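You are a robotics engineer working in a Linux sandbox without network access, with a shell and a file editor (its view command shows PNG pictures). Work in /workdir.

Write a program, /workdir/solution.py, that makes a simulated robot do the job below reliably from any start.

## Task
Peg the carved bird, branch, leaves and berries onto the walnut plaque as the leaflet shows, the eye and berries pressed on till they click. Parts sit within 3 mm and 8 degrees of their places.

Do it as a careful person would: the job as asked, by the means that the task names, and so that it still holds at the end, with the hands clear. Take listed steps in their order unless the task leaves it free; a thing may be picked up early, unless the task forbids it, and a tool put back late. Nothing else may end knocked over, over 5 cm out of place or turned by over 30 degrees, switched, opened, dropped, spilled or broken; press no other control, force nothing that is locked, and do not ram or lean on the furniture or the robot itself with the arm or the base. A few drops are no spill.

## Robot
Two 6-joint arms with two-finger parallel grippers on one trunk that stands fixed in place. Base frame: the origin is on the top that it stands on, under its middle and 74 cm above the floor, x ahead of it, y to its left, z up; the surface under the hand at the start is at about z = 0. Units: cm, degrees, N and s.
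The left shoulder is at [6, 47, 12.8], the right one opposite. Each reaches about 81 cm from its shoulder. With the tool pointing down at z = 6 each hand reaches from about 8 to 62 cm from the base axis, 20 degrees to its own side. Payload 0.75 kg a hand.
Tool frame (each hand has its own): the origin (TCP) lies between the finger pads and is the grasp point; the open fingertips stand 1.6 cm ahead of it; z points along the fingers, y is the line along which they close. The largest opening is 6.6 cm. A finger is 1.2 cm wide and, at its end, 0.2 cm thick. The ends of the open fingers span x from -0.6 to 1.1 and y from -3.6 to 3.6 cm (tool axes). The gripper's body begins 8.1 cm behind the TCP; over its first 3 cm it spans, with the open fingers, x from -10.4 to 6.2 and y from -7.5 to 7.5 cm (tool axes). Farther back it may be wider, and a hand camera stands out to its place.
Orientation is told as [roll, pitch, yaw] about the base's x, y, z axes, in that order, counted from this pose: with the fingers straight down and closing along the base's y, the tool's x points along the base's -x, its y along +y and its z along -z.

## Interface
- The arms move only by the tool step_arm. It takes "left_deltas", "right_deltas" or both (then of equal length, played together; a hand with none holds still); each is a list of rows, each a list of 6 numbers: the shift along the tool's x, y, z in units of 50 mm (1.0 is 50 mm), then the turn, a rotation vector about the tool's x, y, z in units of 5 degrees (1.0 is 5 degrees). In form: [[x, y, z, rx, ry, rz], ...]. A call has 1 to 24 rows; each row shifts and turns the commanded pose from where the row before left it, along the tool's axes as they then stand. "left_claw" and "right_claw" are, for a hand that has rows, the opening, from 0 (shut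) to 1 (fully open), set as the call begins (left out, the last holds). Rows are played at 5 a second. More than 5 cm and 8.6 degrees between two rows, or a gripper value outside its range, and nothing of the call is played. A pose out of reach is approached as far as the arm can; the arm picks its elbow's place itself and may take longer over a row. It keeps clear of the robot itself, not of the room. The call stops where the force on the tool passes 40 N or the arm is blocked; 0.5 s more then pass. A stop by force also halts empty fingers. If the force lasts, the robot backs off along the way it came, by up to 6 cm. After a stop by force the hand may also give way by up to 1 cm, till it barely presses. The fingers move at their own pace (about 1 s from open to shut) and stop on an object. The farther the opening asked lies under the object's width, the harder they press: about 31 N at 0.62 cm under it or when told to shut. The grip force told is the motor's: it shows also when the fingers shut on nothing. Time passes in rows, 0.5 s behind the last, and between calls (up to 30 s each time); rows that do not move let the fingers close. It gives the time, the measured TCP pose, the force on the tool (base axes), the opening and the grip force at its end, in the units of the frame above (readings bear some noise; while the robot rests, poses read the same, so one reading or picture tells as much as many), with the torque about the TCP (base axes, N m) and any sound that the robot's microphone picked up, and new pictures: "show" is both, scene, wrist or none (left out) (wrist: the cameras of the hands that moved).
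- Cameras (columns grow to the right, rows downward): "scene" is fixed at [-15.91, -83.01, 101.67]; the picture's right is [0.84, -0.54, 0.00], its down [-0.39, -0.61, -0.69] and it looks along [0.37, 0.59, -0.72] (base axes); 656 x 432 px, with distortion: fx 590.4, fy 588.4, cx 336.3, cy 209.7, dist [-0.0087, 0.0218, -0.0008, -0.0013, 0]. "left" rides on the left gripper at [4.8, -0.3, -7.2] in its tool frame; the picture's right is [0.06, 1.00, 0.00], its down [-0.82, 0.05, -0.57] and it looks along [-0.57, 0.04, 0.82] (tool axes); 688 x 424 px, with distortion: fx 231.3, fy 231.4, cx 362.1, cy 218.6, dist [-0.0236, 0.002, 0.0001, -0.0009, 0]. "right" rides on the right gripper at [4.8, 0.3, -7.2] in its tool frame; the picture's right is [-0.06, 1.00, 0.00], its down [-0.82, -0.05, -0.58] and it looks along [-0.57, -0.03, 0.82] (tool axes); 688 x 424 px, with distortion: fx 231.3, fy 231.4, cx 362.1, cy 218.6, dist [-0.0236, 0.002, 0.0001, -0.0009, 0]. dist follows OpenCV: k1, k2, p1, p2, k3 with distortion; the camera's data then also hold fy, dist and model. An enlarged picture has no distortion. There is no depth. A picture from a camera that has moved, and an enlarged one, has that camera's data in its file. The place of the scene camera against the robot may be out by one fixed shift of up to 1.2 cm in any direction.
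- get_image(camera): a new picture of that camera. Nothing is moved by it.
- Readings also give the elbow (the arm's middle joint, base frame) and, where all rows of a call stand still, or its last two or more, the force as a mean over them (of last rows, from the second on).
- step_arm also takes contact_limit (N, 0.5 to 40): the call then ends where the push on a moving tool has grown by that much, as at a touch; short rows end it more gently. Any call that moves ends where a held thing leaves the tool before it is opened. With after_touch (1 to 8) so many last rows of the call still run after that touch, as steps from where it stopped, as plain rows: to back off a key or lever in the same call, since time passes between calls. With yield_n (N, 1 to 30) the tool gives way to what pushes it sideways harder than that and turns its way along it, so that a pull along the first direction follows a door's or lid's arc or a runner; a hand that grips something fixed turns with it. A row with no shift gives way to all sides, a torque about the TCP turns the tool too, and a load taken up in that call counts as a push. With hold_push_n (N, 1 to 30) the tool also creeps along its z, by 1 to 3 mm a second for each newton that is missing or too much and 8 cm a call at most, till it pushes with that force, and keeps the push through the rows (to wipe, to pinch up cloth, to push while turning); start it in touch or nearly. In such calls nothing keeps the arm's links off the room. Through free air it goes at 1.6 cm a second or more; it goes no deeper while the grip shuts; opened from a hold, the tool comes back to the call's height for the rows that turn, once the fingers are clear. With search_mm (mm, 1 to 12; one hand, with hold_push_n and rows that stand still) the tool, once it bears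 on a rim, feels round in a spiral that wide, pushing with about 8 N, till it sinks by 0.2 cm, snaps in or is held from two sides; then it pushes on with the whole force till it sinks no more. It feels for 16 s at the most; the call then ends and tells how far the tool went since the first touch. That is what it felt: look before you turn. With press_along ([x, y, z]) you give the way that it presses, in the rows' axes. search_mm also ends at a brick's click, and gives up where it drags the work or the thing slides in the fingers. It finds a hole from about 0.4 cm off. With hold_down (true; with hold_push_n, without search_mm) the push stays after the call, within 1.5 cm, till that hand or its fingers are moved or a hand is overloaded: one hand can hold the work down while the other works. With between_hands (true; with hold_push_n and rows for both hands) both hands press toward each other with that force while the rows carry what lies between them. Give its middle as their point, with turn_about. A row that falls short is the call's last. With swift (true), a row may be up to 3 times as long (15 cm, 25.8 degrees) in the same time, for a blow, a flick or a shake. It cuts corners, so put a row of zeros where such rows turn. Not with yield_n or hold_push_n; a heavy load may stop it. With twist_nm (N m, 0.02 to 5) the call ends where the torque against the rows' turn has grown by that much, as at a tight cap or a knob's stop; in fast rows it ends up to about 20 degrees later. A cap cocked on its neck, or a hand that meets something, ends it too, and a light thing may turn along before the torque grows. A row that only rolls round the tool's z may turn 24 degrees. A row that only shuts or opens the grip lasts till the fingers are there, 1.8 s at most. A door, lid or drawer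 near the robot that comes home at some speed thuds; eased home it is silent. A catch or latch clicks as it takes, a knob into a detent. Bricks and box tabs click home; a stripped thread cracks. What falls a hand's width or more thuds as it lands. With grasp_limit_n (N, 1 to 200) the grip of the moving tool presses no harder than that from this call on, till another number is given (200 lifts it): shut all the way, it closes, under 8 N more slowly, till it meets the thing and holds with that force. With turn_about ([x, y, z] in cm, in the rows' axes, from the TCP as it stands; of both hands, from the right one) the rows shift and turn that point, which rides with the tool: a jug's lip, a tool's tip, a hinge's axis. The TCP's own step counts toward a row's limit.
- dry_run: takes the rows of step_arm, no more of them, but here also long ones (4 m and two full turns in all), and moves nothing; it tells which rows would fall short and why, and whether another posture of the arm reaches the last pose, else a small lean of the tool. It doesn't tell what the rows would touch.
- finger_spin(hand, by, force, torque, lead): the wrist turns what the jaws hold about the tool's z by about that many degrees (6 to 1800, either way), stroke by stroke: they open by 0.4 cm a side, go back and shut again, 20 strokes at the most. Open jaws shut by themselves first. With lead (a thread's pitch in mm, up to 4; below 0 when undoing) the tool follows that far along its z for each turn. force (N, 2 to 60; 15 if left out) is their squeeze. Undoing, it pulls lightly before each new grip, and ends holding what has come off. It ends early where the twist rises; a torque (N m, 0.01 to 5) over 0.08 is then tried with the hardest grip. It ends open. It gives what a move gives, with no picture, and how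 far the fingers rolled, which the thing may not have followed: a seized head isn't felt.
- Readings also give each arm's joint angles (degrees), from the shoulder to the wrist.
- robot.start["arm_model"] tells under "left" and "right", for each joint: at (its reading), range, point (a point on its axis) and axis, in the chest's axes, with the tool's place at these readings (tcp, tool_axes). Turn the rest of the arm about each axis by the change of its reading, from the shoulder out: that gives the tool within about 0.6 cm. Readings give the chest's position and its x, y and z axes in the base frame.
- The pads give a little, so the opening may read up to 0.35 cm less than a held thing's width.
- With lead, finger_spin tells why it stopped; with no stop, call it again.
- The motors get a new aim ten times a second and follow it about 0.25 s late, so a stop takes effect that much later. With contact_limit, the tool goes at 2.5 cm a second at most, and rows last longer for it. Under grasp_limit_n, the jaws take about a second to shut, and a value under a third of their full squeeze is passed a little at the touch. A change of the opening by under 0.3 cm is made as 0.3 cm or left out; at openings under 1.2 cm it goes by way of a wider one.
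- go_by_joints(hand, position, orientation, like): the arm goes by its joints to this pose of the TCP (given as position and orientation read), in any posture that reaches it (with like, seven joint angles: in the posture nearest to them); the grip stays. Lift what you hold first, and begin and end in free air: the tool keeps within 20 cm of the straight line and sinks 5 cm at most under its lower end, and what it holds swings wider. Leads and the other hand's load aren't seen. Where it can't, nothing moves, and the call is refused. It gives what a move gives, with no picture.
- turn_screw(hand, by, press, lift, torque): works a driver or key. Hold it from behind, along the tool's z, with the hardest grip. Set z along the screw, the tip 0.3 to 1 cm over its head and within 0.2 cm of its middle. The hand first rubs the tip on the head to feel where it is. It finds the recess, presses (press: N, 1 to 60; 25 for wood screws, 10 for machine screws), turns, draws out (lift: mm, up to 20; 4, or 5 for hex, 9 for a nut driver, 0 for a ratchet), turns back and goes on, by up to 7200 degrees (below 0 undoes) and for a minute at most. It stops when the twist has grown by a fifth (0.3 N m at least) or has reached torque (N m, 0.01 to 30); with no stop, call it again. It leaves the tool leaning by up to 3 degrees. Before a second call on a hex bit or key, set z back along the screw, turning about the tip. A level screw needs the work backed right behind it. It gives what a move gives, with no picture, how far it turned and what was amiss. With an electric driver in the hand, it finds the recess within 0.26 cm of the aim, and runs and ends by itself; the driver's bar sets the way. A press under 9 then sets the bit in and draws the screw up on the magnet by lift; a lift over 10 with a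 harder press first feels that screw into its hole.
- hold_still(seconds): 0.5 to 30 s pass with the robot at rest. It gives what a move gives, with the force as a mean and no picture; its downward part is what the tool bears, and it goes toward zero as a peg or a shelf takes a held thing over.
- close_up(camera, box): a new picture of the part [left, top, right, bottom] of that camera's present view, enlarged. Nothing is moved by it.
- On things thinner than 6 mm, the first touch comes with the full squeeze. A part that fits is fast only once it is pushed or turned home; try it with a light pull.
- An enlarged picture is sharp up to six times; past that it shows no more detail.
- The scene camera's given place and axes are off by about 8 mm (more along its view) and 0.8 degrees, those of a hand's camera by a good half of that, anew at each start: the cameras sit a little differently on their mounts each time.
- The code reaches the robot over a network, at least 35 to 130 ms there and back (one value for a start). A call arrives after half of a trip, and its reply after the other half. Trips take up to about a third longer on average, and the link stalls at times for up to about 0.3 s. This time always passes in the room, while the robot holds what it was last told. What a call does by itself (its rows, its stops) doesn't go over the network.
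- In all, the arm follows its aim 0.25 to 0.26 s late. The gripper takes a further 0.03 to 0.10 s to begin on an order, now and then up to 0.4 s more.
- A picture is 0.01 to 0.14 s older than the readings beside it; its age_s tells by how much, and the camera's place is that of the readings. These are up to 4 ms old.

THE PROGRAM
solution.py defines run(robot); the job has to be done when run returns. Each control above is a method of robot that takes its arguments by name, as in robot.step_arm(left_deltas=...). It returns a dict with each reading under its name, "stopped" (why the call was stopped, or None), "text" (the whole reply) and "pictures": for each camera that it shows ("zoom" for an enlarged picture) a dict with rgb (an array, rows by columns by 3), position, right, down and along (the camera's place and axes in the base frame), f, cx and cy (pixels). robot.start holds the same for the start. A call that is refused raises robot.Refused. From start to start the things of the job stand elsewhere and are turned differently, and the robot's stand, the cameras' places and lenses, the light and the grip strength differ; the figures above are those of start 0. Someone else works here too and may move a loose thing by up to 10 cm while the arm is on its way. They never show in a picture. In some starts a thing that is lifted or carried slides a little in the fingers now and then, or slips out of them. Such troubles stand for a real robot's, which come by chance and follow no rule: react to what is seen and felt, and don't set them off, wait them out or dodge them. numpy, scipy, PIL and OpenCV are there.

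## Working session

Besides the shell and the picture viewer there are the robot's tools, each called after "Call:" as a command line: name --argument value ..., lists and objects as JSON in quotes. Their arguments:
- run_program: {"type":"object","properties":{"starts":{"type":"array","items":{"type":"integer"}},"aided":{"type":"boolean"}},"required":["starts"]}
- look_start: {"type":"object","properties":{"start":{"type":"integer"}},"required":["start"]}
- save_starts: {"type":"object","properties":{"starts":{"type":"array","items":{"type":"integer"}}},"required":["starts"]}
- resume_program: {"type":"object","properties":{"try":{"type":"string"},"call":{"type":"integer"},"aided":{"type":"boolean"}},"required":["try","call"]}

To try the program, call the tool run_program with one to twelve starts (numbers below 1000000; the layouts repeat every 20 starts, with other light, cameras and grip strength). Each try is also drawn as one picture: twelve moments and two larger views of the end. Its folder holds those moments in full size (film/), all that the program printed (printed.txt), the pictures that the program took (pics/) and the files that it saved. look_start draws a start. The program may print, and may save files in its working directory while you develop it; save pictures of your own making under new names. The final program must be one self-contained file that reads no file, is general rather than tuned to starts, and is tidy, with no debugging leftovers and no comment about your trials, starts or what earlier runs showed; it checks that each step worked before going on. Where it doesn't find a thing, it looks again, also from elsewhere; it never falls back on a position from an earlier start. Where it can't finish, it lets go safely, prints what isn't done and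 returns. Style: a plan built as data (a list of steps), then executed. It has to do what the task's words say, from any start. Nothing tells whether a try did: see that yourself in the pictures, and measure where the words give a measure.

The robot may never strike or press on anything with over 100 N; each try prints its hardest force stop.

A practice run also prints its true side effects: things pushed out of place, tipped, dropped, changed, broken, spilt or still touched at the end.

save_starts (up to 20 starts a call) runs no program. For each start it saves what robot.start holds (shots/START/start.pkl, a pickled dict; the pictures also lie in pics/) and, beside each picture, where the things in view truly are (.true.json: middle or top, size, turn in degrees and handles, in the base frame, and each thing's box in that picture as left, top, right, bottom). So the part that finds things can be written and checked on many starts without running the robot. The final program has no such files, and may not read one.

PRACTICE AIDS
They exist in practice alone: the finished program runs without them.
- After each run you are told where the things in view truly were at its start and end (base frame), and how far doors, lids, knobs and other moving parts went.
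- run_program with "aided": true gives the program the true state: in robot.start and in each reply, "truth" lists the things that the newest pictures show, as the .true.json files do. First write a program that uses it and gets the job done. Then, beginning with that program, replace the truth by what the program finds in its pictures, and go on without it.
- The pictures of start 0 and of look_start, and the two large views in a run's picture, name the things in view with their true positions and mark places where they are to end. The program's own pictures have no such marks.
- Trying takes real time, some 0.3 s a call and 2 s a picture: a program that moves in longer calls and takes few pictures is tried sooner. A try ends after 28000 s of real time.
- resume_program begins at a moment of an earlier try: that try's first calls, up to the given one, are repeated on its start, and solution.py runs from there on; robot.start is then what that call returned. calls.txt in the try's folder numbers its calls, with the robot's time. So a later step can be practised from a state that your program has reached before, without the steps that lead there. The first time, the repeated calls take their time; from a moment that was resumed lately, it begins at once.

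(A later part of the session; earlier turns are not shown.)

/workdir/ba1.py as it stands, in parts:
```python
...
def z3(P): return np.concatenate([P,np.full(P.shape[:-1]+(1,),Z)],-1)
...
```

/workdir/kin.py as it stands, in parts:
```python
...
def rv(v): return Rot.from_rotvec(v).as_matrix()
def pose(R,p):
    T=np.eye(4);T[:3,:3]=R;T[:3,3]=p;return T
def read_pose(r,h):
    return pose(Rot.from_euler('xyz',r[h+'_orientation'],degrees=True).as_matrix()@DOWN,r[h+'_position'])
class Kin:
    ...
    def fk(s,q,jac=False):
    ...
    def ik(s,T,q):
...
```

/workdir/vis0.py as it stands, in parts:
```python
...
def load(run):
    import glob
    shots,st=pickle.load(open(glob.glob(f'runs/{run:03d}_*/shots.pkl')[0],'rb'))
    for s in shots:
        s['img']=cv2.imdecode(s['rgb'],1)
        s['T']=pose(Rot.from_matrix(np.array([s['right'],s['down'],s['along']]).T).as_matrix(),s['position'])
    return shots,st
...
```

View /workdir/pics/m.png

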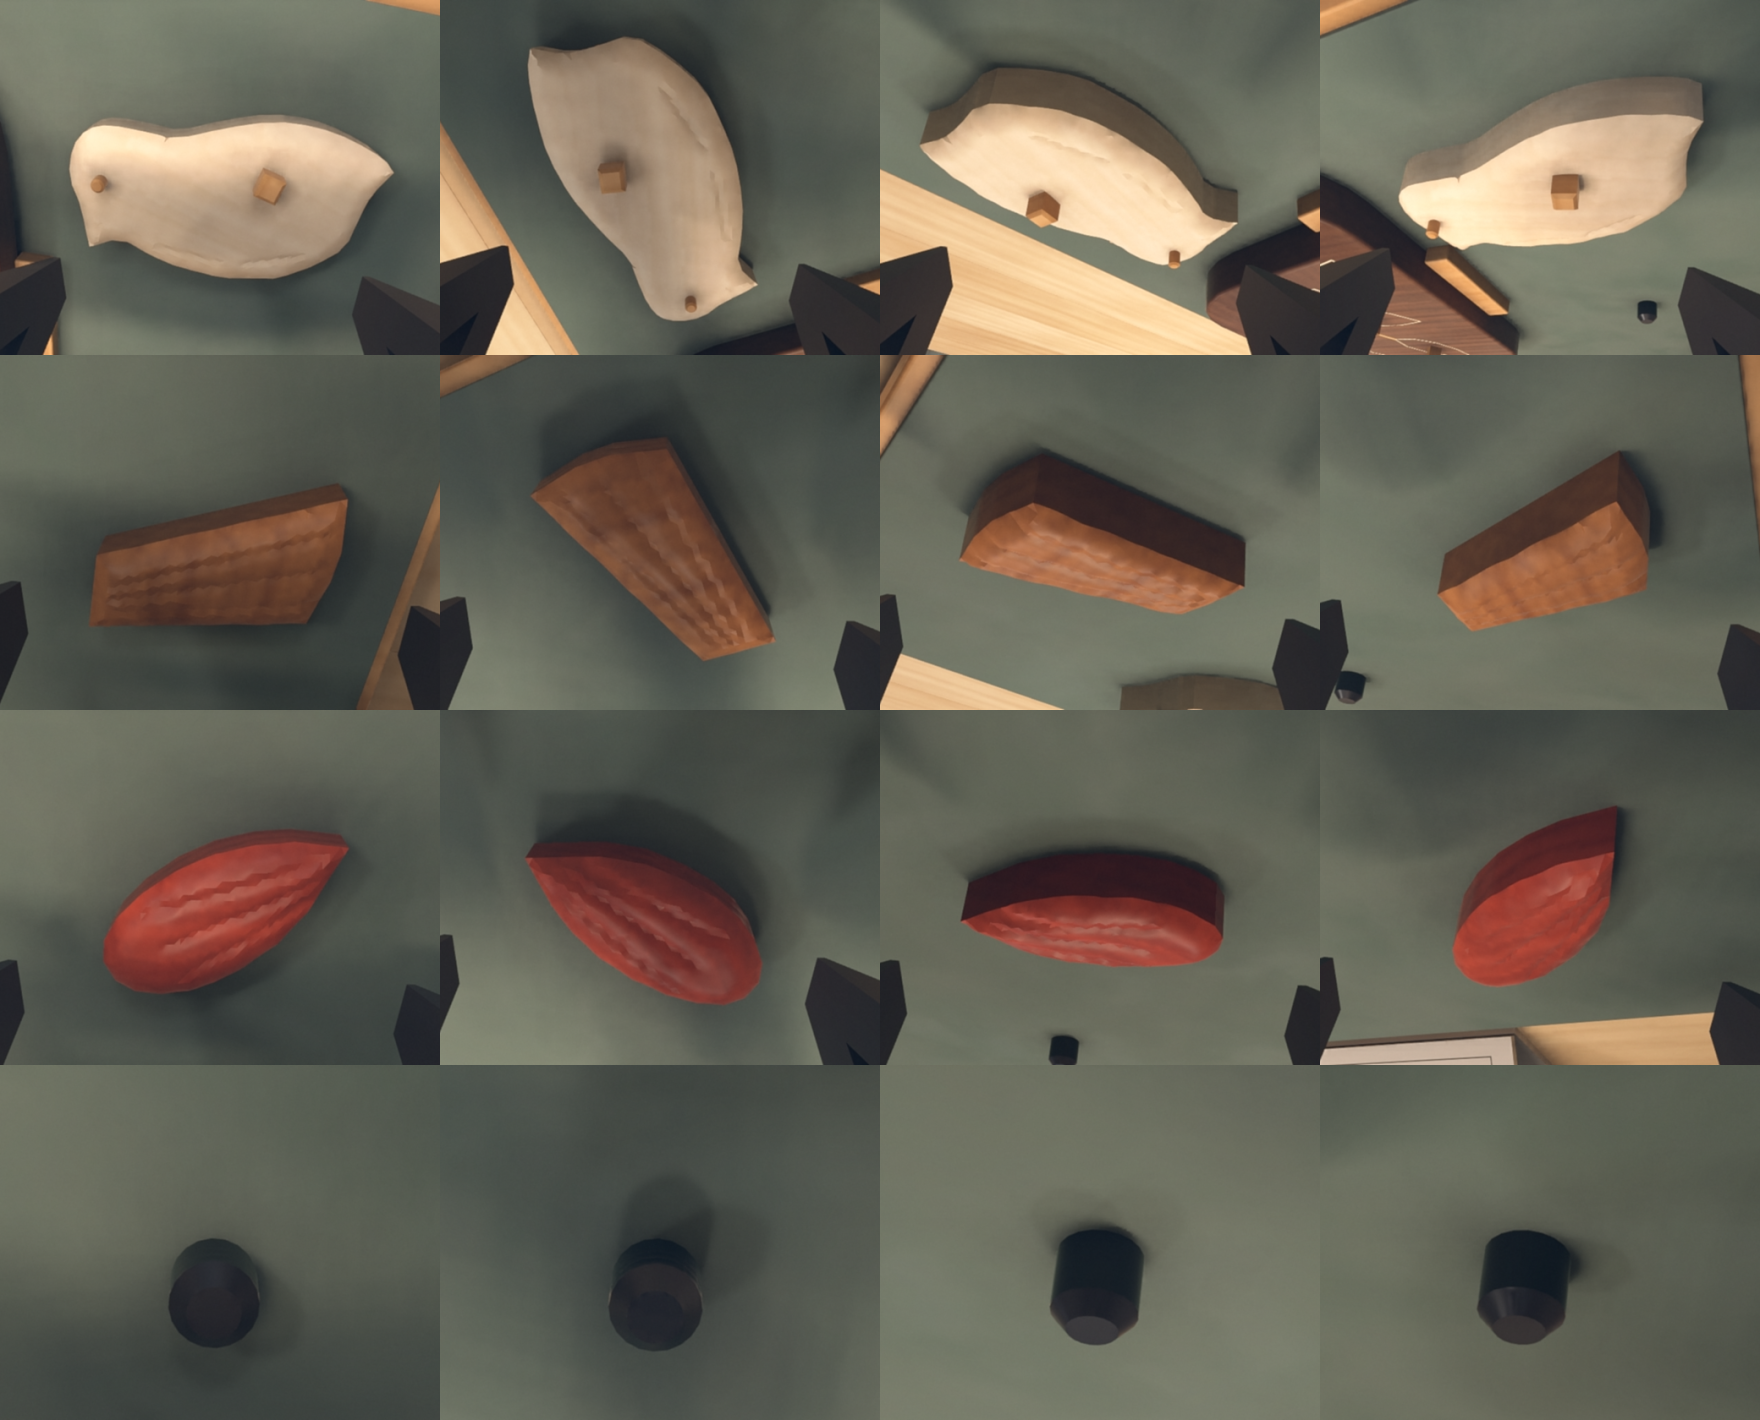

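```bash
cd /workdir; cat > ba3.py <<'E'
from ba1 import *
from kin import Kin,read_pose
V,S,M,Ts=pickle.load(open('ba1.pkl','rb'))
sh,st=load(5)
sc,a=1.027,np.radians(0.7);Rz=rv([0,0,a]);c=np.array([32.82,-.1,Z])
V=(z3(V)-c)@Rz.T*sc+[32.7,0,Z];V=V[:,:2]
for s,T in zip(sh,Ts): s['Tp']=pose(Rz@T[:3,:3],Rz@(T[:3,3]-c)*sc+[32.7,0,Z])
pickle.dump((V,S,M,[s['Tp'] for s in sh]),open('ba3.pkl','wb'))
k=Kin(st,'left')
for s in sh:
    Tt=read_pose(s['read'],'left');q=np.radians(np.array(s['read']['left_joint angles'])[[0,1,3,4,5,6]]);s['q']=k.ik(Tt,q);s['X']=np.linalg.inv(Tt)@s['T']
    
X0=sh[0]['X'];print(X0)
def f(x):
    o=[]
    for s in sh:
        T=k.fk(s['q']+np.radians(x[:6]))@X0@pose(rv(np.radians(x[9:12])),x[6:9])
        P=s['Tp'][:3,3]+x[12]*(s['Tp'][:3,3]-[32.7,0,Z])
        o+=[(T[:3,3]-P)/.05,np.degrees(Rot.from_matrix(T[:3,:3]@s['Tp'][:3,:3].T).as_rotvec())/.1]
    return np.r_[np.concatenate(o),x[:6]/3,x[6:9]/.3,x[9:12]/.3,x[12]/.02]
r=least_squares(f,np.zeros(13));print(r.x);print(r.fun[:78].reshape(-1,6)*[.05,.05,.05,.1,.1,.1])
E
python3 ba3.py
```

```text
[[ 0.059 -0.817 -0.573  4.683]
 [ 0.998  0.048  0.034 -0.318]
 [-0.    -0.574  0.819 -7.135]
 [ 0.     0.     0.     1.   ]]
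[-0.048  0.061 -0.104 -0.089  0.286  5.951  0.218 -0.21  -0.869  0.193 -0.207 -0.241 -0.004]
[[-0.001  0.013  0.011  0.009  0.015  0.027]
 [ 0.029 -0.006 -0.009 -0.    -0.026  0.056]
 [ 0.012 -0.028  0.014  0.027 -0.026 -0.005]
 [ 0.061  0.014  0.019  0.019  0.147 -0.083]
 [-0.023  0.108  0.008 -0.159 -0.08   0.007]
 [ 0.008 -0.034  0.002  0.106  0.011 -0.008]
 [-0.006  0.074 -0.017 -0.157  0.01   0.033]
 [ 0.001  0.011 -0.05  -0.062  0.087 -0.018]
 [-0.052 -0.03   0.019  0.039 -0.01   0.051]
 [-0.011  0.024 -0.023 -0.033  0.032 -0.005]
 [ 0.008  0.002 -0.023  0.109 -0.042 -0.004]
 [-0.056 -0.019  0.001 -0.008 -0.074  0.006]
 [-0.053 -0.01  -0.003 -0.024 -0.096 -0.029]]
```

```bash
cd /workdir; cat > ba4.py <<'E'
from ba1 import *
V,S,M,Ts=pickle.load(open('ba3.pkl','rb'))
idx={};i=0
for k,v in M.items(): idx[k]=slice(i,i+len(v));i+=len(v)
# plaque frame: x to the right of the picture (base -y), y up (base +x)
U=np.c_[-V[:,1],V[:,0]-32.7]
Ls=[]
for k in('la','lb','lc','ld','le'):
    L=U[idx[k]];d=L[0]-L[4];d/=np.linalg.norm(d);c=(L[0]+L[4])/2
    for _ in range(3):
        q=(L-c)@np.array([d,[-d[1],d[0]]]).T
        sym=(q+q[[0,7,6,5,4,3,2,1]]*[1,-1])/2
        r=least_squares(lambda x:((L-x[:2])@rv([0,0,x[2]])[:2,:2]-sym).ravel(),[*c,np.arctan2(d[1],d[0])]);c=r.x[:2];d=np.array([np.cos(r.x[2]),np.sin(r.x[2])])
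    print(k,c,round(np.degrees(r.x[2]),2));Ls.append(q)
print(np.mean(Ls,0).round(3).tolist(),np.std(Ls,0).max())
for k in list(M)[5:]: print(k,U[idx[k]].round(3).tolist())
E
python3 ba4.py
```

```text
la [-8.475  5.085] 129.94
lb [-8.092  0.048] 159.98
lc [6.236 5.46 ] 49.81
ld [9.461 1.021] 10.02
le [ 9.232 -5.032] -35.12
[[2.455, -0.004], [1.159, -0.807], [-0.244, -1.159], [-1.551, -0.904], [-2.455, 0.003], [-1.55, 0.907], [-0.248, 1.155], [1.145, 0.81]] 0.023040667144346126
branch [[-11.272, -4.169], [-6.022, -2.67], [-1.626, -2.078], [-0.133, -2.08], [0.166, -3.801], [-1.633, -3.798], [-5.865, -4.296], [-10.87, -5.584]]
tail [[0.369, -1.931], [2.076, -1.934], [4.277, -6.612], [2.874, -6.911], [1.481, -6.61]]
body [[-4.113, 6.145], [-2.955, 6.691], [-2.105, 7.334], [-1.204, 7.445], [-0.548, 7.178], [-0.161, 6.573], [0.262, 4.656], [1.125, 3.473], [1.828, 2.302], [2.2, 1.124], [2.297, 0.003], [2.228, -1.198], [2.008, -1.662], [1.185, -1.446], [0.393, -1.517], [-0.674, -1.713], [-1.596, -1.111], [-2.551, -0.224], [-2.963, 0.642], [-3.348, 1.614], [-3.581, 3.026], [-3.546, 4.22], [-3.376, 5.304]]
t1 [[-6.902, 3.175], [-5.828, 1.218], [-5.748, -0.746], [-5.238, -2.363]]
t2 [[-4.45, -4.217], [-5.043, -6.179]]
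t3 [[4.701, 3.595], [4.397, 2.004], [4.701, -0.41], [5.399, -2.201], [7.235, -3.633]]
t4 [[2.779, -1.205], [7.022, 0.607]]
```

```bash
mkdir -p /workdir/src; cd /workdir; cat > src/10_geometry.py <<'E'
"""Peg the carved bird, branch, leaves and berries onto the walnut plaque.

Lengths are in cm.  A pose is a 4 x 4 matrix; a twist is a shift followed by a rotation vector.
"""
from dataclasses import dataclass, field

import cv2
import numpy as np
from scipy.ndimage import gaussian_filter1d
from scipy.spatial.transform import Rotation

DEG = np.pi / 180
UP = np.array([0.0, 0.0, 1.0])


class Setback(Exception):
    """A step did not work this time."""


# ------------------------------------------------------------------------------------ geometry

def turn(vector):
    return cv2.Rodrigues(np.asarray(vector, float))[0]


def turn_vector(rotation):
    return Rotation.from_matrix(rotation).as_rotvec()


def pose(rotation=None, position=(0, 0, 0)):
    result = np.eye(4)
    if rotation is not None:
        result[:3, :3] = rotation
    result[:3, 3] = position
    return result


def flat_pose(x, y, z, yaw):
    return pose(turn([0, 0, yaw]), (x, y, z))


def shift(x, y, z):
    return pose(None, (x, y, z))


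def inv(T):
    return pose(T[:3, :3].T, -T[:3, :3].T @ T[:3, 3])


def twist(T):
    return np.r_[T[:3, 3], turn_vector(T[:3, :3])]


def from_twist(x):
    return pose(turn(x[3:]), x[:3])


def apply(T, points):
    return np.asarray(points, float) @ T[:3, :3].T + T[:3, 3]


def unit(v):
    v = np.asarray(v, float)
    return v / (np.linalg.norm(v, axis=-1, keepdims=True) + 1e-12)


def yaw_of(T):
    return np.arctan2(T[1, 0] - T[0, 1], T[0, 0] + T[1, 1])


def tilt_of(T):
    return np.arccos(np.clip(T[2, 2], -1, 1))


def wrap(angle):
    return (angle + np.pi) % (2 * np.pi) - np.pi


def lift(xy, z):
    """Plane points as points in space at height z."""
    xy = np.asarray(xy, float)
    return np.concatenate([xy, np.broadcast_to(z, xy.shape[:-1])[..., None]], -1)


def hand_pose(position, yaw=0.0, pitch=0.0):
    """A tool pose with the fingers down; a positive pitch swings the camera side up."""
    return pose(turn([0, 0, yaw]) @ turn([0, pitch, 0]) @ np.diag([-1.0, 1, -1]), position)
E
cat > src/20_plaque_data.py <<'E'


# ----------------------------------------------------------------------------------- the plaque
# Plaque frame: origin in the middle of its face, x to the right and y upward as in the leaflet.

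PLAQUE_TOP = 3.2
LEAF_INLAY = np.array([(2.455, 0), (1.15, -0.81), (-0.245, -1.157), (-1.55, -0.905), (-2.455, 0),
                       (-1.55, 0.905), (-0.245, 1.157), (1.15, 0.81)])
LEAF_PLACES = [(-8.475, 5.085, 130), (-8.092, 0.048, 160), (6.236, 5.46, 49.8), (9.461, 1.021, 10),
               (9.232, -5.032, -35.1)]
INLAYS = {
    "branch": [(-11.272, -4.169), (-6.022, -2.67), (-1.626, -2.078), (-0.133, -2.08), (0.166, -3.801),
               (-1.633, -3.798), (-5.865, -4.296), (-10.87, -5.584)],
    "tail": [(0.369, -1.931), (2.076, -1.934), (4.277, -6.612), (2.874, -6.911), (1.481, -6.61)],
    "body": [(-4.113, 6.145), (-2.955, 6.691), (-2.105, 7.334), (-1.204, 7.445), (-0.548, 7.178),
             (-0.161, 6.573), (0.262, 4.656), (1.125, 3.473), (1.828, 2.302), (2.2, 1.124), (2.297, 0.003),
             (2.228, -1.198), (2.008, -1.662), (1.185, -1.446), (0.393, -1.517), (-0.674, -1.713),
             (-1.596, -1.111), (-2.551, -0.224), (-2.963, 0.642), (-3.348, 1.614), (-3.581, 3.026),
             (-3.546, 4.22), (-3.376, 5.304)],
    **{f"leaf {i + 1}": apply(flat_pose(x, y, 0, yaw * DEG), lift(LEAF_INLAY, 0))[:, :2]
       for i, (x, y, yaw) in enumerate(LEAF_PLACES)},
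}
TWIGS = [[(-6.902, 3.175), (-5.828, 1.218), (-5.748, -0.746), (-5.238, -2.363)],
         [(-4.45, -4.217), (-5.043, -6.179)],
         [(4.701, 3.595), (4.397, 2.004), (4.701, -0.41), (5.399, -2.201), (7.235, -3.633)],
         [(2.779, -1.205), (7.022, 0.607)]]
E
cat > src/30_view.py <<'E'


# -------------------------------------------------------------------------------------- pictures

class View:
    """An undistorted picture with the camera's pose as the robot reads it."""

    def __init__(self, picture):
        self.rgb = picture["rgb"].astype(np.float32)
        self.f = picture["f"]
        self.centre = np.array([picture["cx"], picture["cy"]])
        axes = np.array([picture["right"], picture["down"], picture["along"]]).T
        self.read = pose(Rotation.from_matrix(axes).as_matrix(), picture["position"])
        self.camera = self.read
        self.hidden = np.zeros(self.rgb.shape[:2], np.uint8)

    def project(self, points):
        """Pixels of points that are given in the camera's frame."""
        return points[..., :2] / np.maximum(points[..., 2:], 0.5) * self.f + self.centre

    def ground(self, pixels, z):
        """Where the rays through these pixels meet the level z."""
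        rays = lift((np.asarray(pixels) - self.centre) / self.f, 1.0) @ self.camera[:3, :3].T
        return self.camera[:3, 3] + rays * (z - self.camera[2, 3]) / np.minimum(rays[..., 2:], -1e-3)

    def shows(self, pixels, mask=None, margin=3):
        height, width = self.hidden.shape
        inside = ((pixels > margin) & (pixels < [width - 1 - margin, height - 1 - margin])).all(-1)
        column, row = np.moveaxis(np.where(inside[..., None], pixels + 0.5, 0).astype(int), -1, 0)
        return inside & ((self.hidden if mask is None else mask)[row, column] == 0)


def sample(image, pixels):
    pixels = pixels.astype(np.float32)
    return cv2.remap(image, pixels[..., 0], pixels[..., 1], cv2.INTER_CUBIC, borderMode=cv2.BORDER_REPLICATE)


def peak(profiles, score):
    """The best-scoring local maximum of each profile: its place in samples and its score."""
    inner = profiles[:, 1:-1]
    score = np.where((inner >= profiles[:, :-2]) & (inner >= profiles[:, 2:]), score[:, 1:-1], -1)
    rows, best = np.arange(len(profiles)), score.argmax(1) + 1
    before, at, after = (profiles[rows, best + k] for k in (-1, 0, 1))
    return best + np.clip(0.5 * (before - after) / (before - 2 * at + after - 1e-9), -0.5, 0.5), score.max(1)


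def image_normals(view, T, points, tangents):
    pixels = view.project(apply(T, points))
    along = unit(view.project(apply(T, points + 0.01 * tangents)) - pixels)
    return pixels, along[:, ::-1] * [1, -1]


@dataclass
class Matches:
    """Model points, and for each the line in the picture on which it was found."""
    points: np.ndarray
    pixels: np.ndarray
    normals: np.ndarray
    sigmas: np.ndarray

    @staticmethod
    def join(groups):
        return Matches(*(np.concatenate([getattr(g, name) for g in groups])
                         for name in ("points", "pixels", "normals", "sigmas")))

    def errors(self, view, T):
        return ((self.pixels - view.project(apply(T, self.points))) * self.normals).sum(1)


def solve_pose(view, T, matches, prior, prior_weight, scale):
    """Robust least squares for a model's pose in the camera's frame; gives it with its information."""
    for _ in range(4):
        X = apply(T, matches.points)
        slope = np.c_[matches.normals, -(matches.normals * X[:, :2]).sum(1) / X[:, 2]] * view.f / X[:, 2:]
        slope = slope @ T[:3, :3]
        J = np.c_[slope, np.cross(matches.points, slope)]
        errors = matches.errors(view, T)
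        weights = 1 / (matches.sigmas ** 2 * (1 + (errors / scale) ** 2) ** 2 * max(scale, 1) ** 2)
        information = J.T @ (J * weights[:, None])
        pull = J.T @ (weights * errors) + prior_weight @ twist(inv(T) @ prior)
        T = T @ from_twist(np.linalg.solve(information + prior_weight, pull))
    return T, information


def pose_weight(position, tilt, yaw=None):
    """Information matrix of a pose that is known to within these amounts."""
    return np.diag(1 / np.r_[np.broadcast_to(position, 3), tilt, tilt, yaw or tilt] ** 2)


# ------------------------------------------------------------------------------ seeing the plaque

def plaque_lines(covered=()):
    """Start, end and width of each inlaid line that no part lies on."""
    lines = [(a, b, 0.2) for twig in TWIGS for a, b in zip(twig, twig[1:])]
    for name, outline in INLAYS.items():
        if name not in covered:
            lines += [(a, b, 0.07) for a, b in zip(outline, np.roll(outline, -1, 0))]
    return [(np.array(a), np.array(b), width) for a, b, width in lines]


def line_samples(lines, step=0.2):
    rows = []
    for a, b, width in lines:
        length = np.linalg.norm(b - a)
        rows += [(*(a + (b - a) * t / length), 0, *unit(b - a), 0, width) for t in np.arange(0.15, length - 0.15, step)]
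    rows = np.array(rows)
    return rows[:, :3], rows[:, 3:6], rows[:, 6]


def match_lines(view, T, samples, reach, mask=None):
    """Look for the bright inlay within reach of each sample; also tells how many samples were in view."""
    points, tangents, widths = samples
    seen = view.shows(view.project(apply(T, points)), mask, 6) & (apply(T, points)[:, 2] > 1)
    points, tangents, widths = points[seen], tangents[seen], widths[seen]
    if not len(points):
        return Matches(points, np.zeros((0, 2)), np.zeros((0, 2)), widths), 0
    across = np.cross(UP, tangents)
    offsets = np.arange(-reach - 0.26, reach + 0.27, 0.02)
    strip = points[:, None] + across[:, None] * offsets[:, None]
    light = sum(sample(view.rgb[..., 1], view.project(apply(T, strip + k * tangents[:, None])))
                for k in (-0.06, 0, 0.06))
    light = np.log(np.maximum(light, 0) + 20)
    narrow, broad = (gaussian_filter1d(light, sigma, axis=1) for sigma in (1.5, 3))
    middle = np.where(widths[:, None] < 0.1, narrow, broad)[:, 12:-12]
    place, contrast = peak(middle, middle - np.maximum(narrow[:, :-24], narrow[:, 24:]))
    found = points + across * (offsets[12] + 0.02 * place)[:, None]
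    pixels, normals = image_normals(view, T, found, tangents)
    good = contrast > 0.2
    return Matches(points[good], pixels[good], normals[good], np.full(good.sum(), 0.7)), len(points)


def search_plaque(view, around, span, yaws):
    """Template search for the inlay pattern in the levelled picture; gives a score and the plaque's pose."""
    scale = 8
    steps = np.arange(-span * scale, span * scale) / scale
    grid = lift(np.stack(np.meshgrid(steps + around[0], steps + around[1]), -1), PLAQUE_TOP)
    X = apply(inv(view.camera), grid)
    pixels = view.project(X)
    light = np.log(view.rgb[..., 1] + 10)
    ridges = np.minimum(cv2.morphologyEx(light, cv2.MORPH_TOPHAT, np.ones((9, 9))), 0.4)
    ridges = sample(cv2.GaussianBlur(ridges, (0, 0), 1), pixels) * (view.shows(pixels) & (X[..., 2] > 1))
    ridges = cv2.GaussianBlur(ridges.astype(np.float32), (0, 0), 1.2)
    ridges -= cv2.GaussianBlur(ridges, (0, 0), 4)
    half, best = 13 * scale, (-np.inf,)
    for yaw in yaws:
        for size in (0.94, 1.0, 1.06):
            template = np.zeros((2 * half + 1,) * 2, np.float32)
            for a, b, _ in plaque_lines():
                ends = apply(flat_pose(0, 0, 0, yaw), lift([a, b], 0))[:, :2] * size * scale + half
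                cv2.line(template, *map(tuple, np.rint(ends * 16).astype(int)), 1, 1, cv2.LINE_8, 4)
            template = cv2.GaussianBlur(template, (0, 0), 1)
            _, score, _, corner = cv2.minMaxLoc(cv2.matchTemplate(ridges, template / template.sum(), cv2.TM_CCORR))
            best = max(best, (score, yaw, size, corner))
    score, yaw, size, corner = best
    centre = lift((np.array(corner) + half) / scale - span + around[:2], PLAQUE_TOP)
    eye = view.camera[:3, 3]
    return score, flat_pose(*(eye + (centre - eye) / size), yaw)


def fit_plaque(view, T, weight, reaches=(0.6, 0.5, 0.35, 0.2, 0.12, 0.1)):
    """Refine the bare plaque's pose in the camera's frame; gives it, its information and the share of lines found."""
    samples, prior = line_samples(plaque_lines()), T
    for reach in reaches:
        matches, count = match_lines(view, T, samples, reach)
        T, information = solve_pose(view, T, matches, prior, weight, max(1, 0.5 * reach * view.f / T[2, 3]))
    return T, information, (abs(matches.errors(view, T)) < 1).sum() / max(count, 100)
E
cat > src/50_arm.py <<'E'


# -------------------------------------------------------------------------------------- the arms

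JOINTS = [0, 1, 3, 4, 5, 6]


class Chain:
    """Forward and inverse kinematics of an arm, as its motors read it."""

    def __init__(self, start, side):
        model, chest = start["arm_model"][side], [0, 0, start["chest position"][2]]
        self.zero = np.radians(model["at"])[JOINTS]
        self.limits = np.radians(model["range"])[JOINTS]
        self.points = np.array(model["point"])[JOINTS] + chest
        self.axes = unit(np.array(model["axis"])[JOINTS])
        self.tool = pose(Rotation.from_matrix(np.transpose(model["tool_axes"])).as_matrix(), np.add(model["tcp"], chest))

    def frames(self, q):
        """The tool's pose, and each joint's axis and a point on it."""
        R, p, axes, points = np.eye(3), np.zeros(3), [], []
        for axis, point, angle in zip(self.axes, self.points, q - self.zero):
            axes.append(R @ axis)
            points.append(R @ point + p)
            R = R @ turn(axis * angle)
            p = points[-1] - R @ point
        return pose(R, p) @ self.tool, np.array(axes), np.array(points)

    def forward(self, q):
        return self.frames(q)[0]

    def jacobian(self, q):
        T, axes, points = self.frames(q)
        return T, np.r_[np.cross(axes, T[:3, 3] - points).T, axes.T]

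    def inverse(self, goal, q):
        """The joints next to q that give this pose, or None."""
        q = np.array(q, float)
        for _ in range(30):
            T, J = self.jacobian(q)
            error = np.r_[goal[:3, 3] - T[:3, 3], turn_vector(goal[:3, :3] @ T[:3, :3].T)]
            if abs(error).max() < 1e-5:
                return q
            step = np.linalg.solve(J.T @ J + 1e-6 * np.eye(6), J.T @ error)
            q += step / max(1, abs(step).max() / 0.5)
        return None


def read_tool(reply, side):
    rotation = Rotation.from_euler("xyz", reply[side + "_orientation"], degrees=True).as_matrix()
    return pose(rotation @ np.diag([-1.0, 1, -1]), reply[side + "_position"])
E
cat > build.sh <<'E'
#!/bin/bash
# build.sh [extra files] : concatenates src into solution.py
cd /workdir; cat src/*.py "$@" > solution.py
E
chmod +x build.sh
cat > exp.py <<'E'
import pickle
class Bot:
    def __init__(s,robot):
        s.robot=robot;s.r=robot.start;s.shots=[]
        s.chain={h:Chain(robot.start,h) for h in('left','right')}
        s.mount={h:inv(read_tool(robot.start,h))@View(robot.start['pictures'][h]).read for h in s.chain}
    def T(s,h): return read_tool(s.r,h)
    def q(s,h): return s.chain[h].inverse(s.T(h),np.radians(s.r[h+'_joint angles'])[JOINTS])
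    def goto(s,h,T,**k):
        C=s.T(h);w=turn_vector(C[:3,:3].T@T[:3,:3]);d=T[:3,3]-C[:3,3]
        n=int(max(np.linalg.norm(d)/3.5,np.degrees(np.linalg.norm(w))/8))+1
        rows=[list((C[:3,:3]@turn(w*i/n)).T@d/n/5)+list(np.degrees(w)/n/5) for i in range(n)]+[[0.]*6]
        for i in range(0,len(rows),24):
            s.r=s.robot.step_arm(**{h+'_deltas':rows[i:i+24]},**k)
            if s.r['stopped']: print('stopped',s.r['stopped']);break
    def claw(s,h,v,**k):
        s.r=s.robot.step_arm(**{h+'_deltas':[[0.]*6]*2,h+'_claw':v},**k)
    def zoom(s,h,box,tag=''):
        r=s.robot.close_up(camera=h,box=[int(b) for b in box]);p=dict(r['pictures']['zoom']);v=View(p)
        p['rgb']=cv2.imencode('.png',p['rgb'][...,::-1])[1]
        p.update(tag=tag,hand=h,read={k:v for k,v in s.r.items() if k not in('pictures','text','truth')},truth=r.get('truth'))
        s.shots.append(p);return v
    def zoom_at(s,h,P,half,tag=''):
        X=apply(inv(s.T(h)@s.mount[h]),P);x=X[:2]/X[2];r2=x@x;u=x*(1-.0236*r2+.002*r2*r2)*231.3+[362,218.6]
        a=max(half*231/X[2]*1.3,36);b=a*1.63
        box=np.array([u[0]-b,u[1]-a,u[0]+b,u[1]+a]);box=np.clip(box,0,[688,424,688,424])
        return s.zoom(h,box,tag)
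    def save(s): pickle.dump((s.shots,{k:v for k,v in s.robot.start.items() if k!='pictures'}),open('shots.pkl','wb'))
E
cat > e1.py <<'E'
def run(robot):
    b=Bot(robot)
    for h,sg in(('left',1),('right',-1)):
        b.goto(h,hand_pose([30,sg*30,22]))
    for h,sg in(('left',1),('right',-1)):
        for x,y,z,yaw,pitch in[(33,3,15,0,0),(32,4,12,-90,0),(33,4,12,-170,0),(28,8,12,-60,-30),(30,10,10,-70,25)]:
            b.goto(h,hand_pose([x,sg*y,z],sg*yaw*DEG,pitch*DEG));b.zoom(h,[100,0,620,320],'cal')
        for x,y,z,yaw,pitch in[(46,17,20,0,0),(40,31,22,-20,0),(25,30,22,-30,0),(22,13,22,-60,10)]:
            b.goto(h,hand_pose([x,sg*y,z],sg*yaw*DEG,pitch*DEG));b.zoom(h,[60,0,660,360],'survey')
        b.goto(h,hand_pose([12,sg*16,12],sg*-90*DEG));
        for w in(1,.5,.15):
            b.claw(h,w);b.zoom(h,[220,110,500,280],'finger')
        b.claw(h,1)
        b.goto(h,hand_pose([30,sg*30,22]))
    b.save()
E
./build.sh exp.py e1.py
```

```text
(no output)
```

Call:
run_program --starts '[0,1,2,7,9,13,16,34]' --aided true

```text
start 0: the program ran to its end; ended at 72 s after 56 calls; force stops 0; side effects: none; picture: runs/007_start0/film.png
truly, at the start (base frame, cm): carved branch middle [47.2, 1.6, 2.0], turned 81.0 degrees; carved bird body middle [23.5, 23.5, 2.4], turned 16.0 degrees; carved tail middle [31.7, 39.2, 0.8], turned -74.0 degrees; carved wing middle [44.0, 24.9, 1.9], turned 171.0 degrees; carved leaf middle [21.0, -18.8, 2.0], turned 28.0 degrees; carved leaf middle [30.7, -22.9, 2.0], turned 92.0 degrees; carved leaf middle [17.5, -32.5, 0.8], turned -14.0 degrees; carved leaf middle [31.2, -29.5, 2.0], turned -70.0 degrees; carved leaf middle [49.3, -13.2, 2.0], turned 136.0 degrees; eye bead middle [38.9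, 16.5, 1.7], turned -70.0 degrees; wooden berry middle [47.7, -7.8, 2.0], turned 60.0 degrees; wooden berry middle [36.4, -23.1, 2.0], turned -151.0 degrees; wooden berry middle [48.1, -32.6, 2.0], turned 175.0 degrees; walnut plaque middle [32.7, 0.0, 2.6], turned -90.0 degrees; bird plaque project board middle [36.2, 0.0, 1.0], turned -90.0 degrees; leaflet middle [63.5, 0.0, 13.3], turned -90.0 degrees
truly, at the end (base frame, cm): carved branch middle [47.2, 1.6, 2.0], turned 81.0 degrees; carved bird body middle [23.5, 23.5, 2.4], turned 16.0 degrees; carved tail middle [31.7, 39.2, 0.8], turned -74.0 degrees; carved wing middle [44.0, 24.9, 1.9], turned 171.0 degrees; carved leaf middle [21.0, -18.8, 2.0], turned 28.0 degrees; carved leaf middle [30.7, -22.9, 2.0], turned 92.0 degrees; carved leaf middle [31.2, -29.5, 2.0], turned -70.0 degrees; eye bead middle [38.9, 16.5, 1.7], turned -70.0 degrees; wooden berry middle [47.7, -7.8, 2.0], turned 60.0 degrees; wooden berry middle [36.4, -23.1, 2.0], turned -151.0 degrees; wooden berry middle [48.1, -32.6, 2.0], turned 175.0 degrees; duster middle [28.5, -44.2, 1.9], its own corners [[37.2, -44.5, 0.1], [25.9, -50.6, 0.1], [28.7, -39.4, 0.1], [34.9, -42.9, 3.6]], 17% lying open; walnut plaque middle [32.7, 0.0, 2.6], turned -90.0 degrees; bird plaque project board middle [36.2, 0.0, 1.0], turned -90.0 degrees

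start 1: the program ran to its end; ended at 71 s after 56 calls; force stops 0; side effects: none; picture: runs/007_start1/film.png
truly, at the start (base frame, cm): carved branch middle [49.1, 5.8, 2.0], turned 74.0 degrees; carved bird body middle [18.9, 21.7, 2.1], turned -76.0 degrees; carved tail middle [29.1, 37.1, 1.4], turned -112.0 degrees; carved wing middle [36.6, 33.0, 1.9], turned 22.0 degrees; carved leaf middle [20.5, -21.4, 2.0], turned 156.0 degrees; carved leaf middle [16.4, -29.8, 0.8], turned -53.0 degrees; carved leaf middle [17.2, -12.3, 0.8], turned 163.0 degrees; carved leaf middle [30.5, -27.5, 2.0], turned -5.0 degrees; carved leaf middle [47.2, -11.8, 2.0], turned 100.0 degrees; eye bead middle [40.6, 18.3, 1.7], turned -22.0 degrees; wooden berry middle [42.6, -16.4, 2.0], turned 37.0 degrees; wooden berry middle [41.4, -25.6, 2.0], turned 25.0 degrees; wooden berry middle [37.9, -29.9, 2.0], turned 108.0 degrees; walnut plaque middle [32.7, 0.0, 2.6], turned -90.0 degrees; bird plaque project board middle [36.2, 0.0, 1.0], turned -90.0 degrees; leaflet middle [63.5, 0.0, 13.3], turned -90.0 degrees
truly, at the end (base frame, cm): carved branch middle [49.1, 5.8, 2.0], turned 74.0 degrees; carved bird body middle [18.9, 21.7, 2.1], turned -76.0 degrees; carved tail middle [29.1, 37.1, 1.4], turned -112.0 degrees; carved wing middle [36.6, 33.0, 1.9], turned 22.0 degrees; carved leaf middle [20.5, -21.4, 2.0], turned 156.0 degrees; carved leaf middle [17.2, -12.3, 0.8], turned 163.0 degrees; carved leaf middle [30.5, -27.5, 2.0], turned -5.0 degrees; carved leaf middle [47.2, -11.8, 2.0], turned 100.0 degrees; eye bead middle [40.6, 18.3, 1.7], turned -22.0 degrees; wooden berry middle [42.6, -16.4, 2.0], turned 37.0 degrees; wooden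 berry middle [41.4, -25.6, 2.0], turned 25.0 degrees; wooden berry middle [37.9, -29.9, 2.0], turned 108.0 degrees; duster middle [28.5, -44.2, 1.9], its own corners [[37.2, -44.5, 0.1], [25.9, -50.6, 0.1], [28.7, -39.4, 0.1], [34.9, -42.9, 3.6]], 17% lying open; walnut plaque middle [32.7, 0.0, 2.6], turned -90.0 degrees; bird plaque project board middle [36.2, 0.0, 1.0], turned -90.0 degrees

start 2: the program ran to its end; ended at 76 s after 56 calls; force stops 0; side effects: none; picture: runs/007_start2/film.png
truly, at the start (base frame, cm): carved branch middle [49.3, 17.9, 2.0], turned 76.0 degrees; carved bird body middle [14.8, 5.6, 1.2], turned 94.0 degrees; carved tail middle [25.9, 29.4, 2.0], turned -44.0 degrees; carved wing middle [51.1, 28.4, 1.9], turned 67.0 degrees; carved leaf middle [15.8, -16.6, 0.8], turned 129.0 degrees; carved leaf middle [25.1, -22.9, 2.0], turned 105.0 degrees; carved leaf middle [16.5, -6.0, 0.8], turned -72.0 degrees; carved leaf middle [26.7, -30.3, 2.0], turned -85.0 degrees; carved leaf middle [49.2, -6.8, 2.0], turned 8.0 degrees; eye bead middle [39.6, 15.7, 1.7], turned -104.0 degrees; wooden berry middle [50.7, -17.2, 2.0], turned -101.0 degrees; wooden berry middle [41.6, -29.5, 2.0], turned -164.0 degrees; wooden berry middle [48.0, -31.2, 2.0], turned -54.0 degrees; walnut plaque middle [32.7, 0.0, 2.6], turned -90.0 degrees; bird plaque project board middle [36.2, 0.0, 1.0], turned -90.0 degrees; leaflet middle [63.5, 0.0, 13.3], turned -90.0 degrees
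truly, at the end (base frame, cm): carved branch middle [49.3, 17.9, 2.0], turned 76.0 degrees; carved bird body middle [14.8, 5.6, 1.2], turned 94.0 degrees; carved tail middle [25.9, 29.4, 2.0], turned -44.0 degrees; carved wing middle [51.1, 28.4, 1.9], turned 67.0 degrees; carved leaf middle [15.8, -16.6, 0.8], turned 129.0 degrees; carved leaf middle [25.1, -22.9, 2.0], turned 105.0 degrees; carved leaf middle [16.5, -6.0, 0.8], turned -72.0 degrees; carved leaf middle [26.7, -30.3, 2.0], turned -85.0 degrees; carved leaf middle [49.2, -6.8, 2.0], turned 8.0 degrees; eye bead middle [39.6, 15.7, 1.7], turned -104.0 degrees; wooden berry middle [50.7, -17.2, 2.0], turned -101.0 degrees; wooden berry middle [41.6, -29.5, 2.0], turned -164.0 degrees; wooden berry middle [48.0, -31.2, 2.0], turned -54.0 degrees; duster middle [28.5, -44.2, 1.9], its own corners [[37.2, -44.5, 0.1], [25.9, -50.6, 0.1], [28.7, -39.4, 0.1], [35.0, -42.8, 3.6]], 17% lying open; walnut plaque middle [32.7, 0.0, 2.6], turned -90.0 degrees; bird plaque project board middle [36.2, 0.0, 1.0], turned -90.0 degrees

start 7: the program ran to its end; ended at 75 s after 56 calls; force stops 0; side effects: none; picture: runs/007_start7/film.png
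truly, at the start (base frame, cm): carved branch middle [48.1, 3.6, 2.0], turned -120.0 degrees; carved bird body middle [15.7, 3.5, 1.7], turned -149.0 degrees; carved tail middle [25.8, 33.6, 2.0], turned 4.0 degrees; carved wing middle [37.6, 25.7, 1.9], turned 8.0 degrees; carved leaf middle [15.0, -28.8, 0.8], turned 132.0 degrees; carved leaf middle [23.0, -29.7, 2.0], turned -121.0 degrees; carved leaf middle [28.8, -22.1, 2.0], turned -27.0 degrees; carved leaf middle [20.9, -17.1, 2.0], turned 132.0 degrees; carved leaf middle [37.7, -20.5, 2.0], turned -85.0 degrees; eye bead middle [50.7, 17.3, 1.7], turned -13.0 degrees; wooden berry middle [48.1, -15.7, 2.0], turned 151.0 degrees; wooden berry middle [56.6, -27.2, 0.8], turned -68.0 degrees; wooden berry middle [50.3, -34.9, 2.0], turned -172.0 degrees; walnut plaque middle [32.7, 0.0, 2.6], turned -90.0 degrees; bird plaque project board middle [36.2, 0.0, 1.0], turned -90.0 degrees; leaflet middle [63.5, 0.0, 13.3], turned -90.0 degrees
truly, at the end (base frame, cm): carved branch middle [48.1, 3.6, 2.0], turned -120.0 degrees; carved bird body middle [15.7, 3.5, 1.7], turned -149.0 degrees; carved tail middle [25.8, 33.6, 2.0], turned 4.0 degrees; carved wing middle [37.6, 25.7, 1.9], turned 8.0 degrees; carved leaf middle [15.0, -28.8, 0.8], turned 132.0 degrees; carved leaf middle [23.0, -29.7, 2.0], turned -121.0 degrees; carved leaf middle [28.8, -22.1, 2.0], turned -27.0 degrees; carved leaf middle [20.9, -17.1, 2.0], turned 132.0 degrees; carved leaf middle [37.7, -20.5, 2.0], turned -85.0 degrees; eye bead middle [50.7, 17.3, 1.7], turned -13.0 degrees; wooden berry middle [48.1, -15.7, 2.0], turned 151.0 degrees; wooden berry middle [56.6, -27.2, 0.8], turned -68.0 degrees; wooden berry middle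 [50.3, -34.9, 2.0], turned -172.0 degrees; duster middle [28.5, -44.2, 1.9], its own corners [[37.2, -44.5, 0.1], [25.9, -50.6, 0.1], [28.7, -39.4, 0.1], [34.9, -42.8, 3.7]], 17% lying open; walnut plaque middle [32.7, 0.0, 2.6], turned -90.0 degrees; bird plaque project board middle [36.2, 0.0, 1.0], turned -90.0 degrees

start 9: the program ran to its end; ended at 72 s after 56 calls; force stops 0; side effects: none; picture: runs/007_start9/film.png
truly, at the start (base frame, cm): carved branch middle [47.4, 1.1, 2.0], turned -98.0 degrees; carved bird body middle [27.3, 21.3, 2.4], turned -107.0 degrees; carved tail middle [17.7, 31.6, 0.8], turned 27.0 degrees; carved wing middle [49.4, 22.3, 1.9], turned -61.0 degrees; carved leaf middle [18.0, -4.8, 1.4], turned 33.0 degrees; carved leaf middle [15.4, -15.7, 0.8], turned -125.0 degrees; carved leaf middle [24.9, -30.4, 2.0], turned -84.0 degrees; carved leaf middle [24.7, -17.4, 2.0], turned -130.0 degrees; carved leaf middle [39.7, -17.7, 2.0], turned -117.0 degrees; eye bead middle [37.4, 16.7, 1.7], turned 13.0 degrees; wooden berry middle [45.6, -11.2, 2.0], turned -138.0 degrees; wooden berry middle [42.1, -34.9, 2.0], turned -116.0 degrees; wooden berry middle [50.5, -29.3, 2.0], turned -30.0 degrees; walnut plaque middle [32.7, 0.0, 2.6], turned -90.0 degrees; bird plaque project board middle [36.2, 0.0, 1.0], turned -90.0 degrees; leaflet middle [64.1, 0.9, 13.3], turned -91.0 degrees
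truly, at the end (base frame, cm): carved branch middle [47.4, 1.1, 2.0], turned -98.0 degrees; carved bird body middle [27.3, 21.3, 2.4], turned -107.0 degrees; carved tail middle [17.7, 31.6, 0.8], turned 27.0 degrees; carved wing middle [49.4, 22.3, 1.9], turned -61.0 degrees; carved leaf middle [18.0, -4.8, 1.4], turned 33.0 degrees; carved leaf middle [15.4, -15.7, 0.8], turned -125.0 degrees; carved leaf middle [24.9, -30.4, 2.0], turned -84.0 degrees; carved leaf middle [24.7, -17.4, 2.0], turned -130.0 degrees; carved leaf middle [39.7, -17.7, 2.0], turned -117.0 degrees; eye bead middle [37.4, 16.7, 1.7], turned 13.0 degrees; wooden berry middle [45.6, -11.2, 2.0], turned -138.0 degrees; wooden berry middle [42.1, -34.9, 2.0], turned -116.0 degrees; wooden berry middle [50.5, -29.3, 2.0], turned -30.0 degrees; duster middle [28.5, -44.2, 1.9], its own corners [[37.2, -44.5, 0.1], [25.9, -50.6, 0.1], [28.7, -39.4, 0.1], [35.0, -42.8, 3.6]], 17% lying open; walnut plaque middle [32.7, 0.0, 2.6], turned -90.0 degrees; bird plaque project board middle [36.2, 0.0, 1.0], turned -90.0 degrees

start 13: the program ran to its end; ended at 73 s after 56 calls; force stops 0; side effects: none; picture: runs/007_start13/film.png
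truly, at the start (base frame, cm): carved branch middle [34.6, -20.3, 2.0], turned -32.0 degrees; carved bird body middle [15.7, 7.2, 1.2], turned -116.0 degrees; carved tail middle [21.1, 30.5, 2.0], turned 90.0 degrees; carved wing middle [44.0, 25.9, 1.9], turned 77.0 degrees; carved leaf middle [21.5, -20.2, 2.0], turned 38.0 degrees; carved leaf middle [16.4, -35.1, 0.8], turned -75.0 degrees; carved leaf middle [21.2, -29.1, 2.0], turned -106.0 degrees; carved leaf middle [31.2, -29.5, 2.0], turned -70.0 degrees; carved leaf middle [48.4, -14.0, 2.0], turned 95.0 degrees; eye bead middle [46.5, 21.6, 1.7], turned 30.0 degrees; wooden berry middle [49.5, -8.5, 2.0], turned 8.0 degrees; wooden berry middle [35.9, -28.7, 2.0], turned -40.0 degrees; wooden berry middle [47.4, -37.0, 0.8], turned 0.0 degrees; walnut plaque middle [32.7, 0.0, 2.6], turned -90.0 degrees; bird plaque project board middle [36.2, 0.0, 1.0], turned -90.0 degrees; duster middle [28.5, -44.2, 1.9], its own corners [[37.2, -44.5, 0.1], [25.9, -50.6, 0.1], [28.7, -39.4, 0.1], [34.9, -42.9, 3.6]], 17% lying open
truly, at the end (base frame, cm): carved branch middle [34.6, -20.3, 2.0], turned -32.0 degrees; carved bird body middle [15.7, 7.2, 1.2], turned -116.0 degrees; carved tail middle [21.1, 30.5, 2.0], turned 90.0 degrees; carved wing middle [44.0, 25.9, 1.9], turned 77.0 degrees; carved leaf middle [21.5, -20.2, 2.0], turned 38.0 degrees; carved leaf middle [16.4, -35.1, 0.8], turned -75.0 degrees; carved leaf middle [21.2, -29.1, 2.0], turned -106.0 degrees; carved leaf middle [31.2, -29.5, 2.0], turned -70.0 degrees; carved leaf middle [48.4, -14.0, 2.0], turned 95.0 degrees; eye bead middle [46.5, 21.6, 1.7], turned 30.0 degrees; wooden berry middle [49.5, -8.5, 2.0], turned 8.0 degrees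; wooden berry middle [35.9, -28.7, 2.0], turned -40.0 degrees; wooden berry middle [47.4, -37.0, 0.8], turned 0.0 degrees; duster middle [28.5, -44.2, 1.9], its own corners [[37.2, -44.5, 0.1], [25.9, -50.6, 0.1], [28.7, -39.4, 0.1], [34.9, -42.9, 3.6]], 17% lying open; walnut plaque middle [32.7, 0.0, 2.6], turned -90.0 degrees; bird plaque project board middle [36.2, 0.0, 1.0], turned -90.0 degrees

start 16: the program ran to its end; ended at 71 s after 56 calls; force stops 0; side effects: none; picture: runs/007_start16/film.png
truly, at the start (base frame, cm): carved branch middle [47.4, 1.0, 2.0], turned -98.0 degrees; carved bird body middle [15.9, 14.0, 1.8], turned -127.0 degrees; carved tail middle [24.9, 29.8, 2.0], turned -179.0 degrees; carved wing middle [43.4, 34.1, 1.9], turned 47.0 degrees; carved leaf middle [25.9, -28.2, 2.0], turned -174.0 degrees; carved leaf middle [17.2, -32.6, 0.8], turned -91.0 degrees; carved leaf middle [17.4, -8.8, 1.1], turned 130.0 degrees; carved leaf middle [18.4, -21.4, 1.2], turned 90.0 degrees; carved leaf middle [38.2, -17.4, 2.0], turned 87.0 degrees; eye bead middle [45.7, 17.3, 1.7], turned -13.0 degrees; wooden berry middle [46.8, -20.1, 2.0], turned -49.0 degrees; wooden berry middle [42.2, -34.6, 2.0], turned -80.0 degrees; walnut plaque middle [32.7, 0.0, 2.6], turned -90.0 degrees; bird plaque project board middle [36.2, 0.0, 1.0], turned -90.0 degrees; duster middle [28.5, -44.2, 1.9], its own corners [[37.2, -44.5, 0.1], [25.9, -50.6, 0.1], [28.7, -39.4, 0.1], [34.9, -42.9, 3.6]], 17% lying open; leaflet middle [63.9, -1.4, 13.3], turned -89.0 degrees
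truly, at the end (base frame, cm): carved branch middle [47.4, 1.0, 2.0], turned -98.0 degrees; carved bird body middle [15.9, 14.0, 1.8], turned -127.0 degrees; carved tail middle [24.9, 29.8, 2.0], turned -179.0 degrees; carved wing middle [43.4, 34.1, 1.9], turned 47.0 degrees; carved leaf middle [25.9, -28.2, 2.0], turned -174.0 degrees; carved leaf middle [17.2, -32.6, 0.8], turned -91.0 degrees; carved leaf middle [17.4, -8.8, 1.1], turned 130.0 degrees; carved leaf middle [18.4, -21.4, 1.2], turned 90.0 degrees; carved leaf middle [38.2, -17.4, 2.0], turned 87.0 degrees; eye bead middle [45.7, 17.3, 1.7], turned -13.0 degrees; wooden berry middle [46.8, -20.1, 2.0], turned -49.0 degrees; wooden berry middle [41.8, -29.8, 2.0], turned 69.0 degrees; wooden berry middle [42.2, -34.6, 2.0], turned -80.0 degrees; duster middle [28.5, -44.2, 1.9], its own corners [[37.2, -44.5, 0.1], [25.9, -50.6, 0.1], [28.7, -39.4, 0.1], [34.9, -42.9, 3.6]], 17% lying open; walnut plaque middle [32.7, 0.0, 2.6], turned -90.0 degrees; bird plaque project board middle [36.2, 0.0, 1.0], turned -90.0 degrees

start 34: the program ran to its end; ended at 75 s after 56 calls; force stops 0; side effects: none; picture: runs/007_start34/film.png
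truly, at the start (base frame, cm): carved branch middle [48.0, 4.9, 2.0], turned 101.0 degrees; carved bird body middle [16.1, 6.6, 1.2], turned -166.0 degrees; carved tail middle [25.2, 32.7, 2.0], turned -82.0 degrees; carved wing middle [43.3, 28.3, 1.9], turned -54.0 degrees; carved leaf middle [29.5, -20.6, 2.0], turned -114.0 degrees; carved leaf middle [19.1, -32.1, 1.4], turned -62.0 degrees; carved leaf middle [17.3, -20.3, 0.8], turned 4.0 degrees; carved leaf middle [17.0, -13.0, 0.8], turned 83.0 degrees; carved leaf middle [48.6, -12.8, 2.0], turned -102.0 degrees; eye bead middle [46.8, 20.3, 1.7], turned -7.0 degrees; wooden berry middle [37.2, -18.0, 2.0], turned -102.0 degrees; wooden berry middle [37.6, -25.4, 2.0], turned -21.0 degrees; wooden berry middle [53.2, -29.5, 0.8], turned 119.0 degrees; walnut plaque middle [32.7, 0.0, 2.6], turned -90.0 degrees; bird plaque project board middle [36.2, 0.0, 1.0], turned -90.0 degrees; duster middle [28.5, -44.2, 1.9], its own corners [[37.2, -44.5, 0.1], [25.9, -50.6, 0.1], [28.7, -39.4, 0.1], [35.0, -42.8, 3.6]], 17% lying open
truly, at the end (base frame, cm): carved branch middle [48.0, 4.9, 2.0], turned 101.0 degrees; carved bird body middle [16.1, 6.6, 1.2], turned -166.0 degrees; carved tail middle [25.2, 32.7, 2.0], turned -82.0 degrees; carved wing middle [43.3, 28.3, 1.9], turned -54.0 degrees; carved leaf middle [29.5, -20.6, 2.0], turned -114.0 degrees; carved leaf middle [19.1, -32.1, 1.4], turned -62.0 degrees; carved leaf middle [17.3, -20.3, 0.8], turned 4.0 degrees; carved leaf middle [17.0, -13.0, 0.8], turned 83.0 degrees; eye bead middle [46.8, 20.3, 1.7], turned -7.0 degrees; wooden berry middle [37.2, -18.0, 2.0], turned -102.0 degrees; wooden berry middle [37.6, -25.4, 2.0], turned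 -21.0 degrees; wooden berry middle [53.2, -29.5, 0.8], turned 119.0 degrees; duster middle [28.5, -44.2, 1.9], its own corners [[37.2, -44.5, 0.1], [25.9, -50.6, 0.1], [28.7, -39.4, 0.1], [35.0, -42.8, 3.6]], 17% lying open; walnut plaque middle [32.7, 0.0, 2.6], turned -90.0 degrees; bird plaque project board middle [36.2, 0.0, 1.0], turned -90.0 degrees
```

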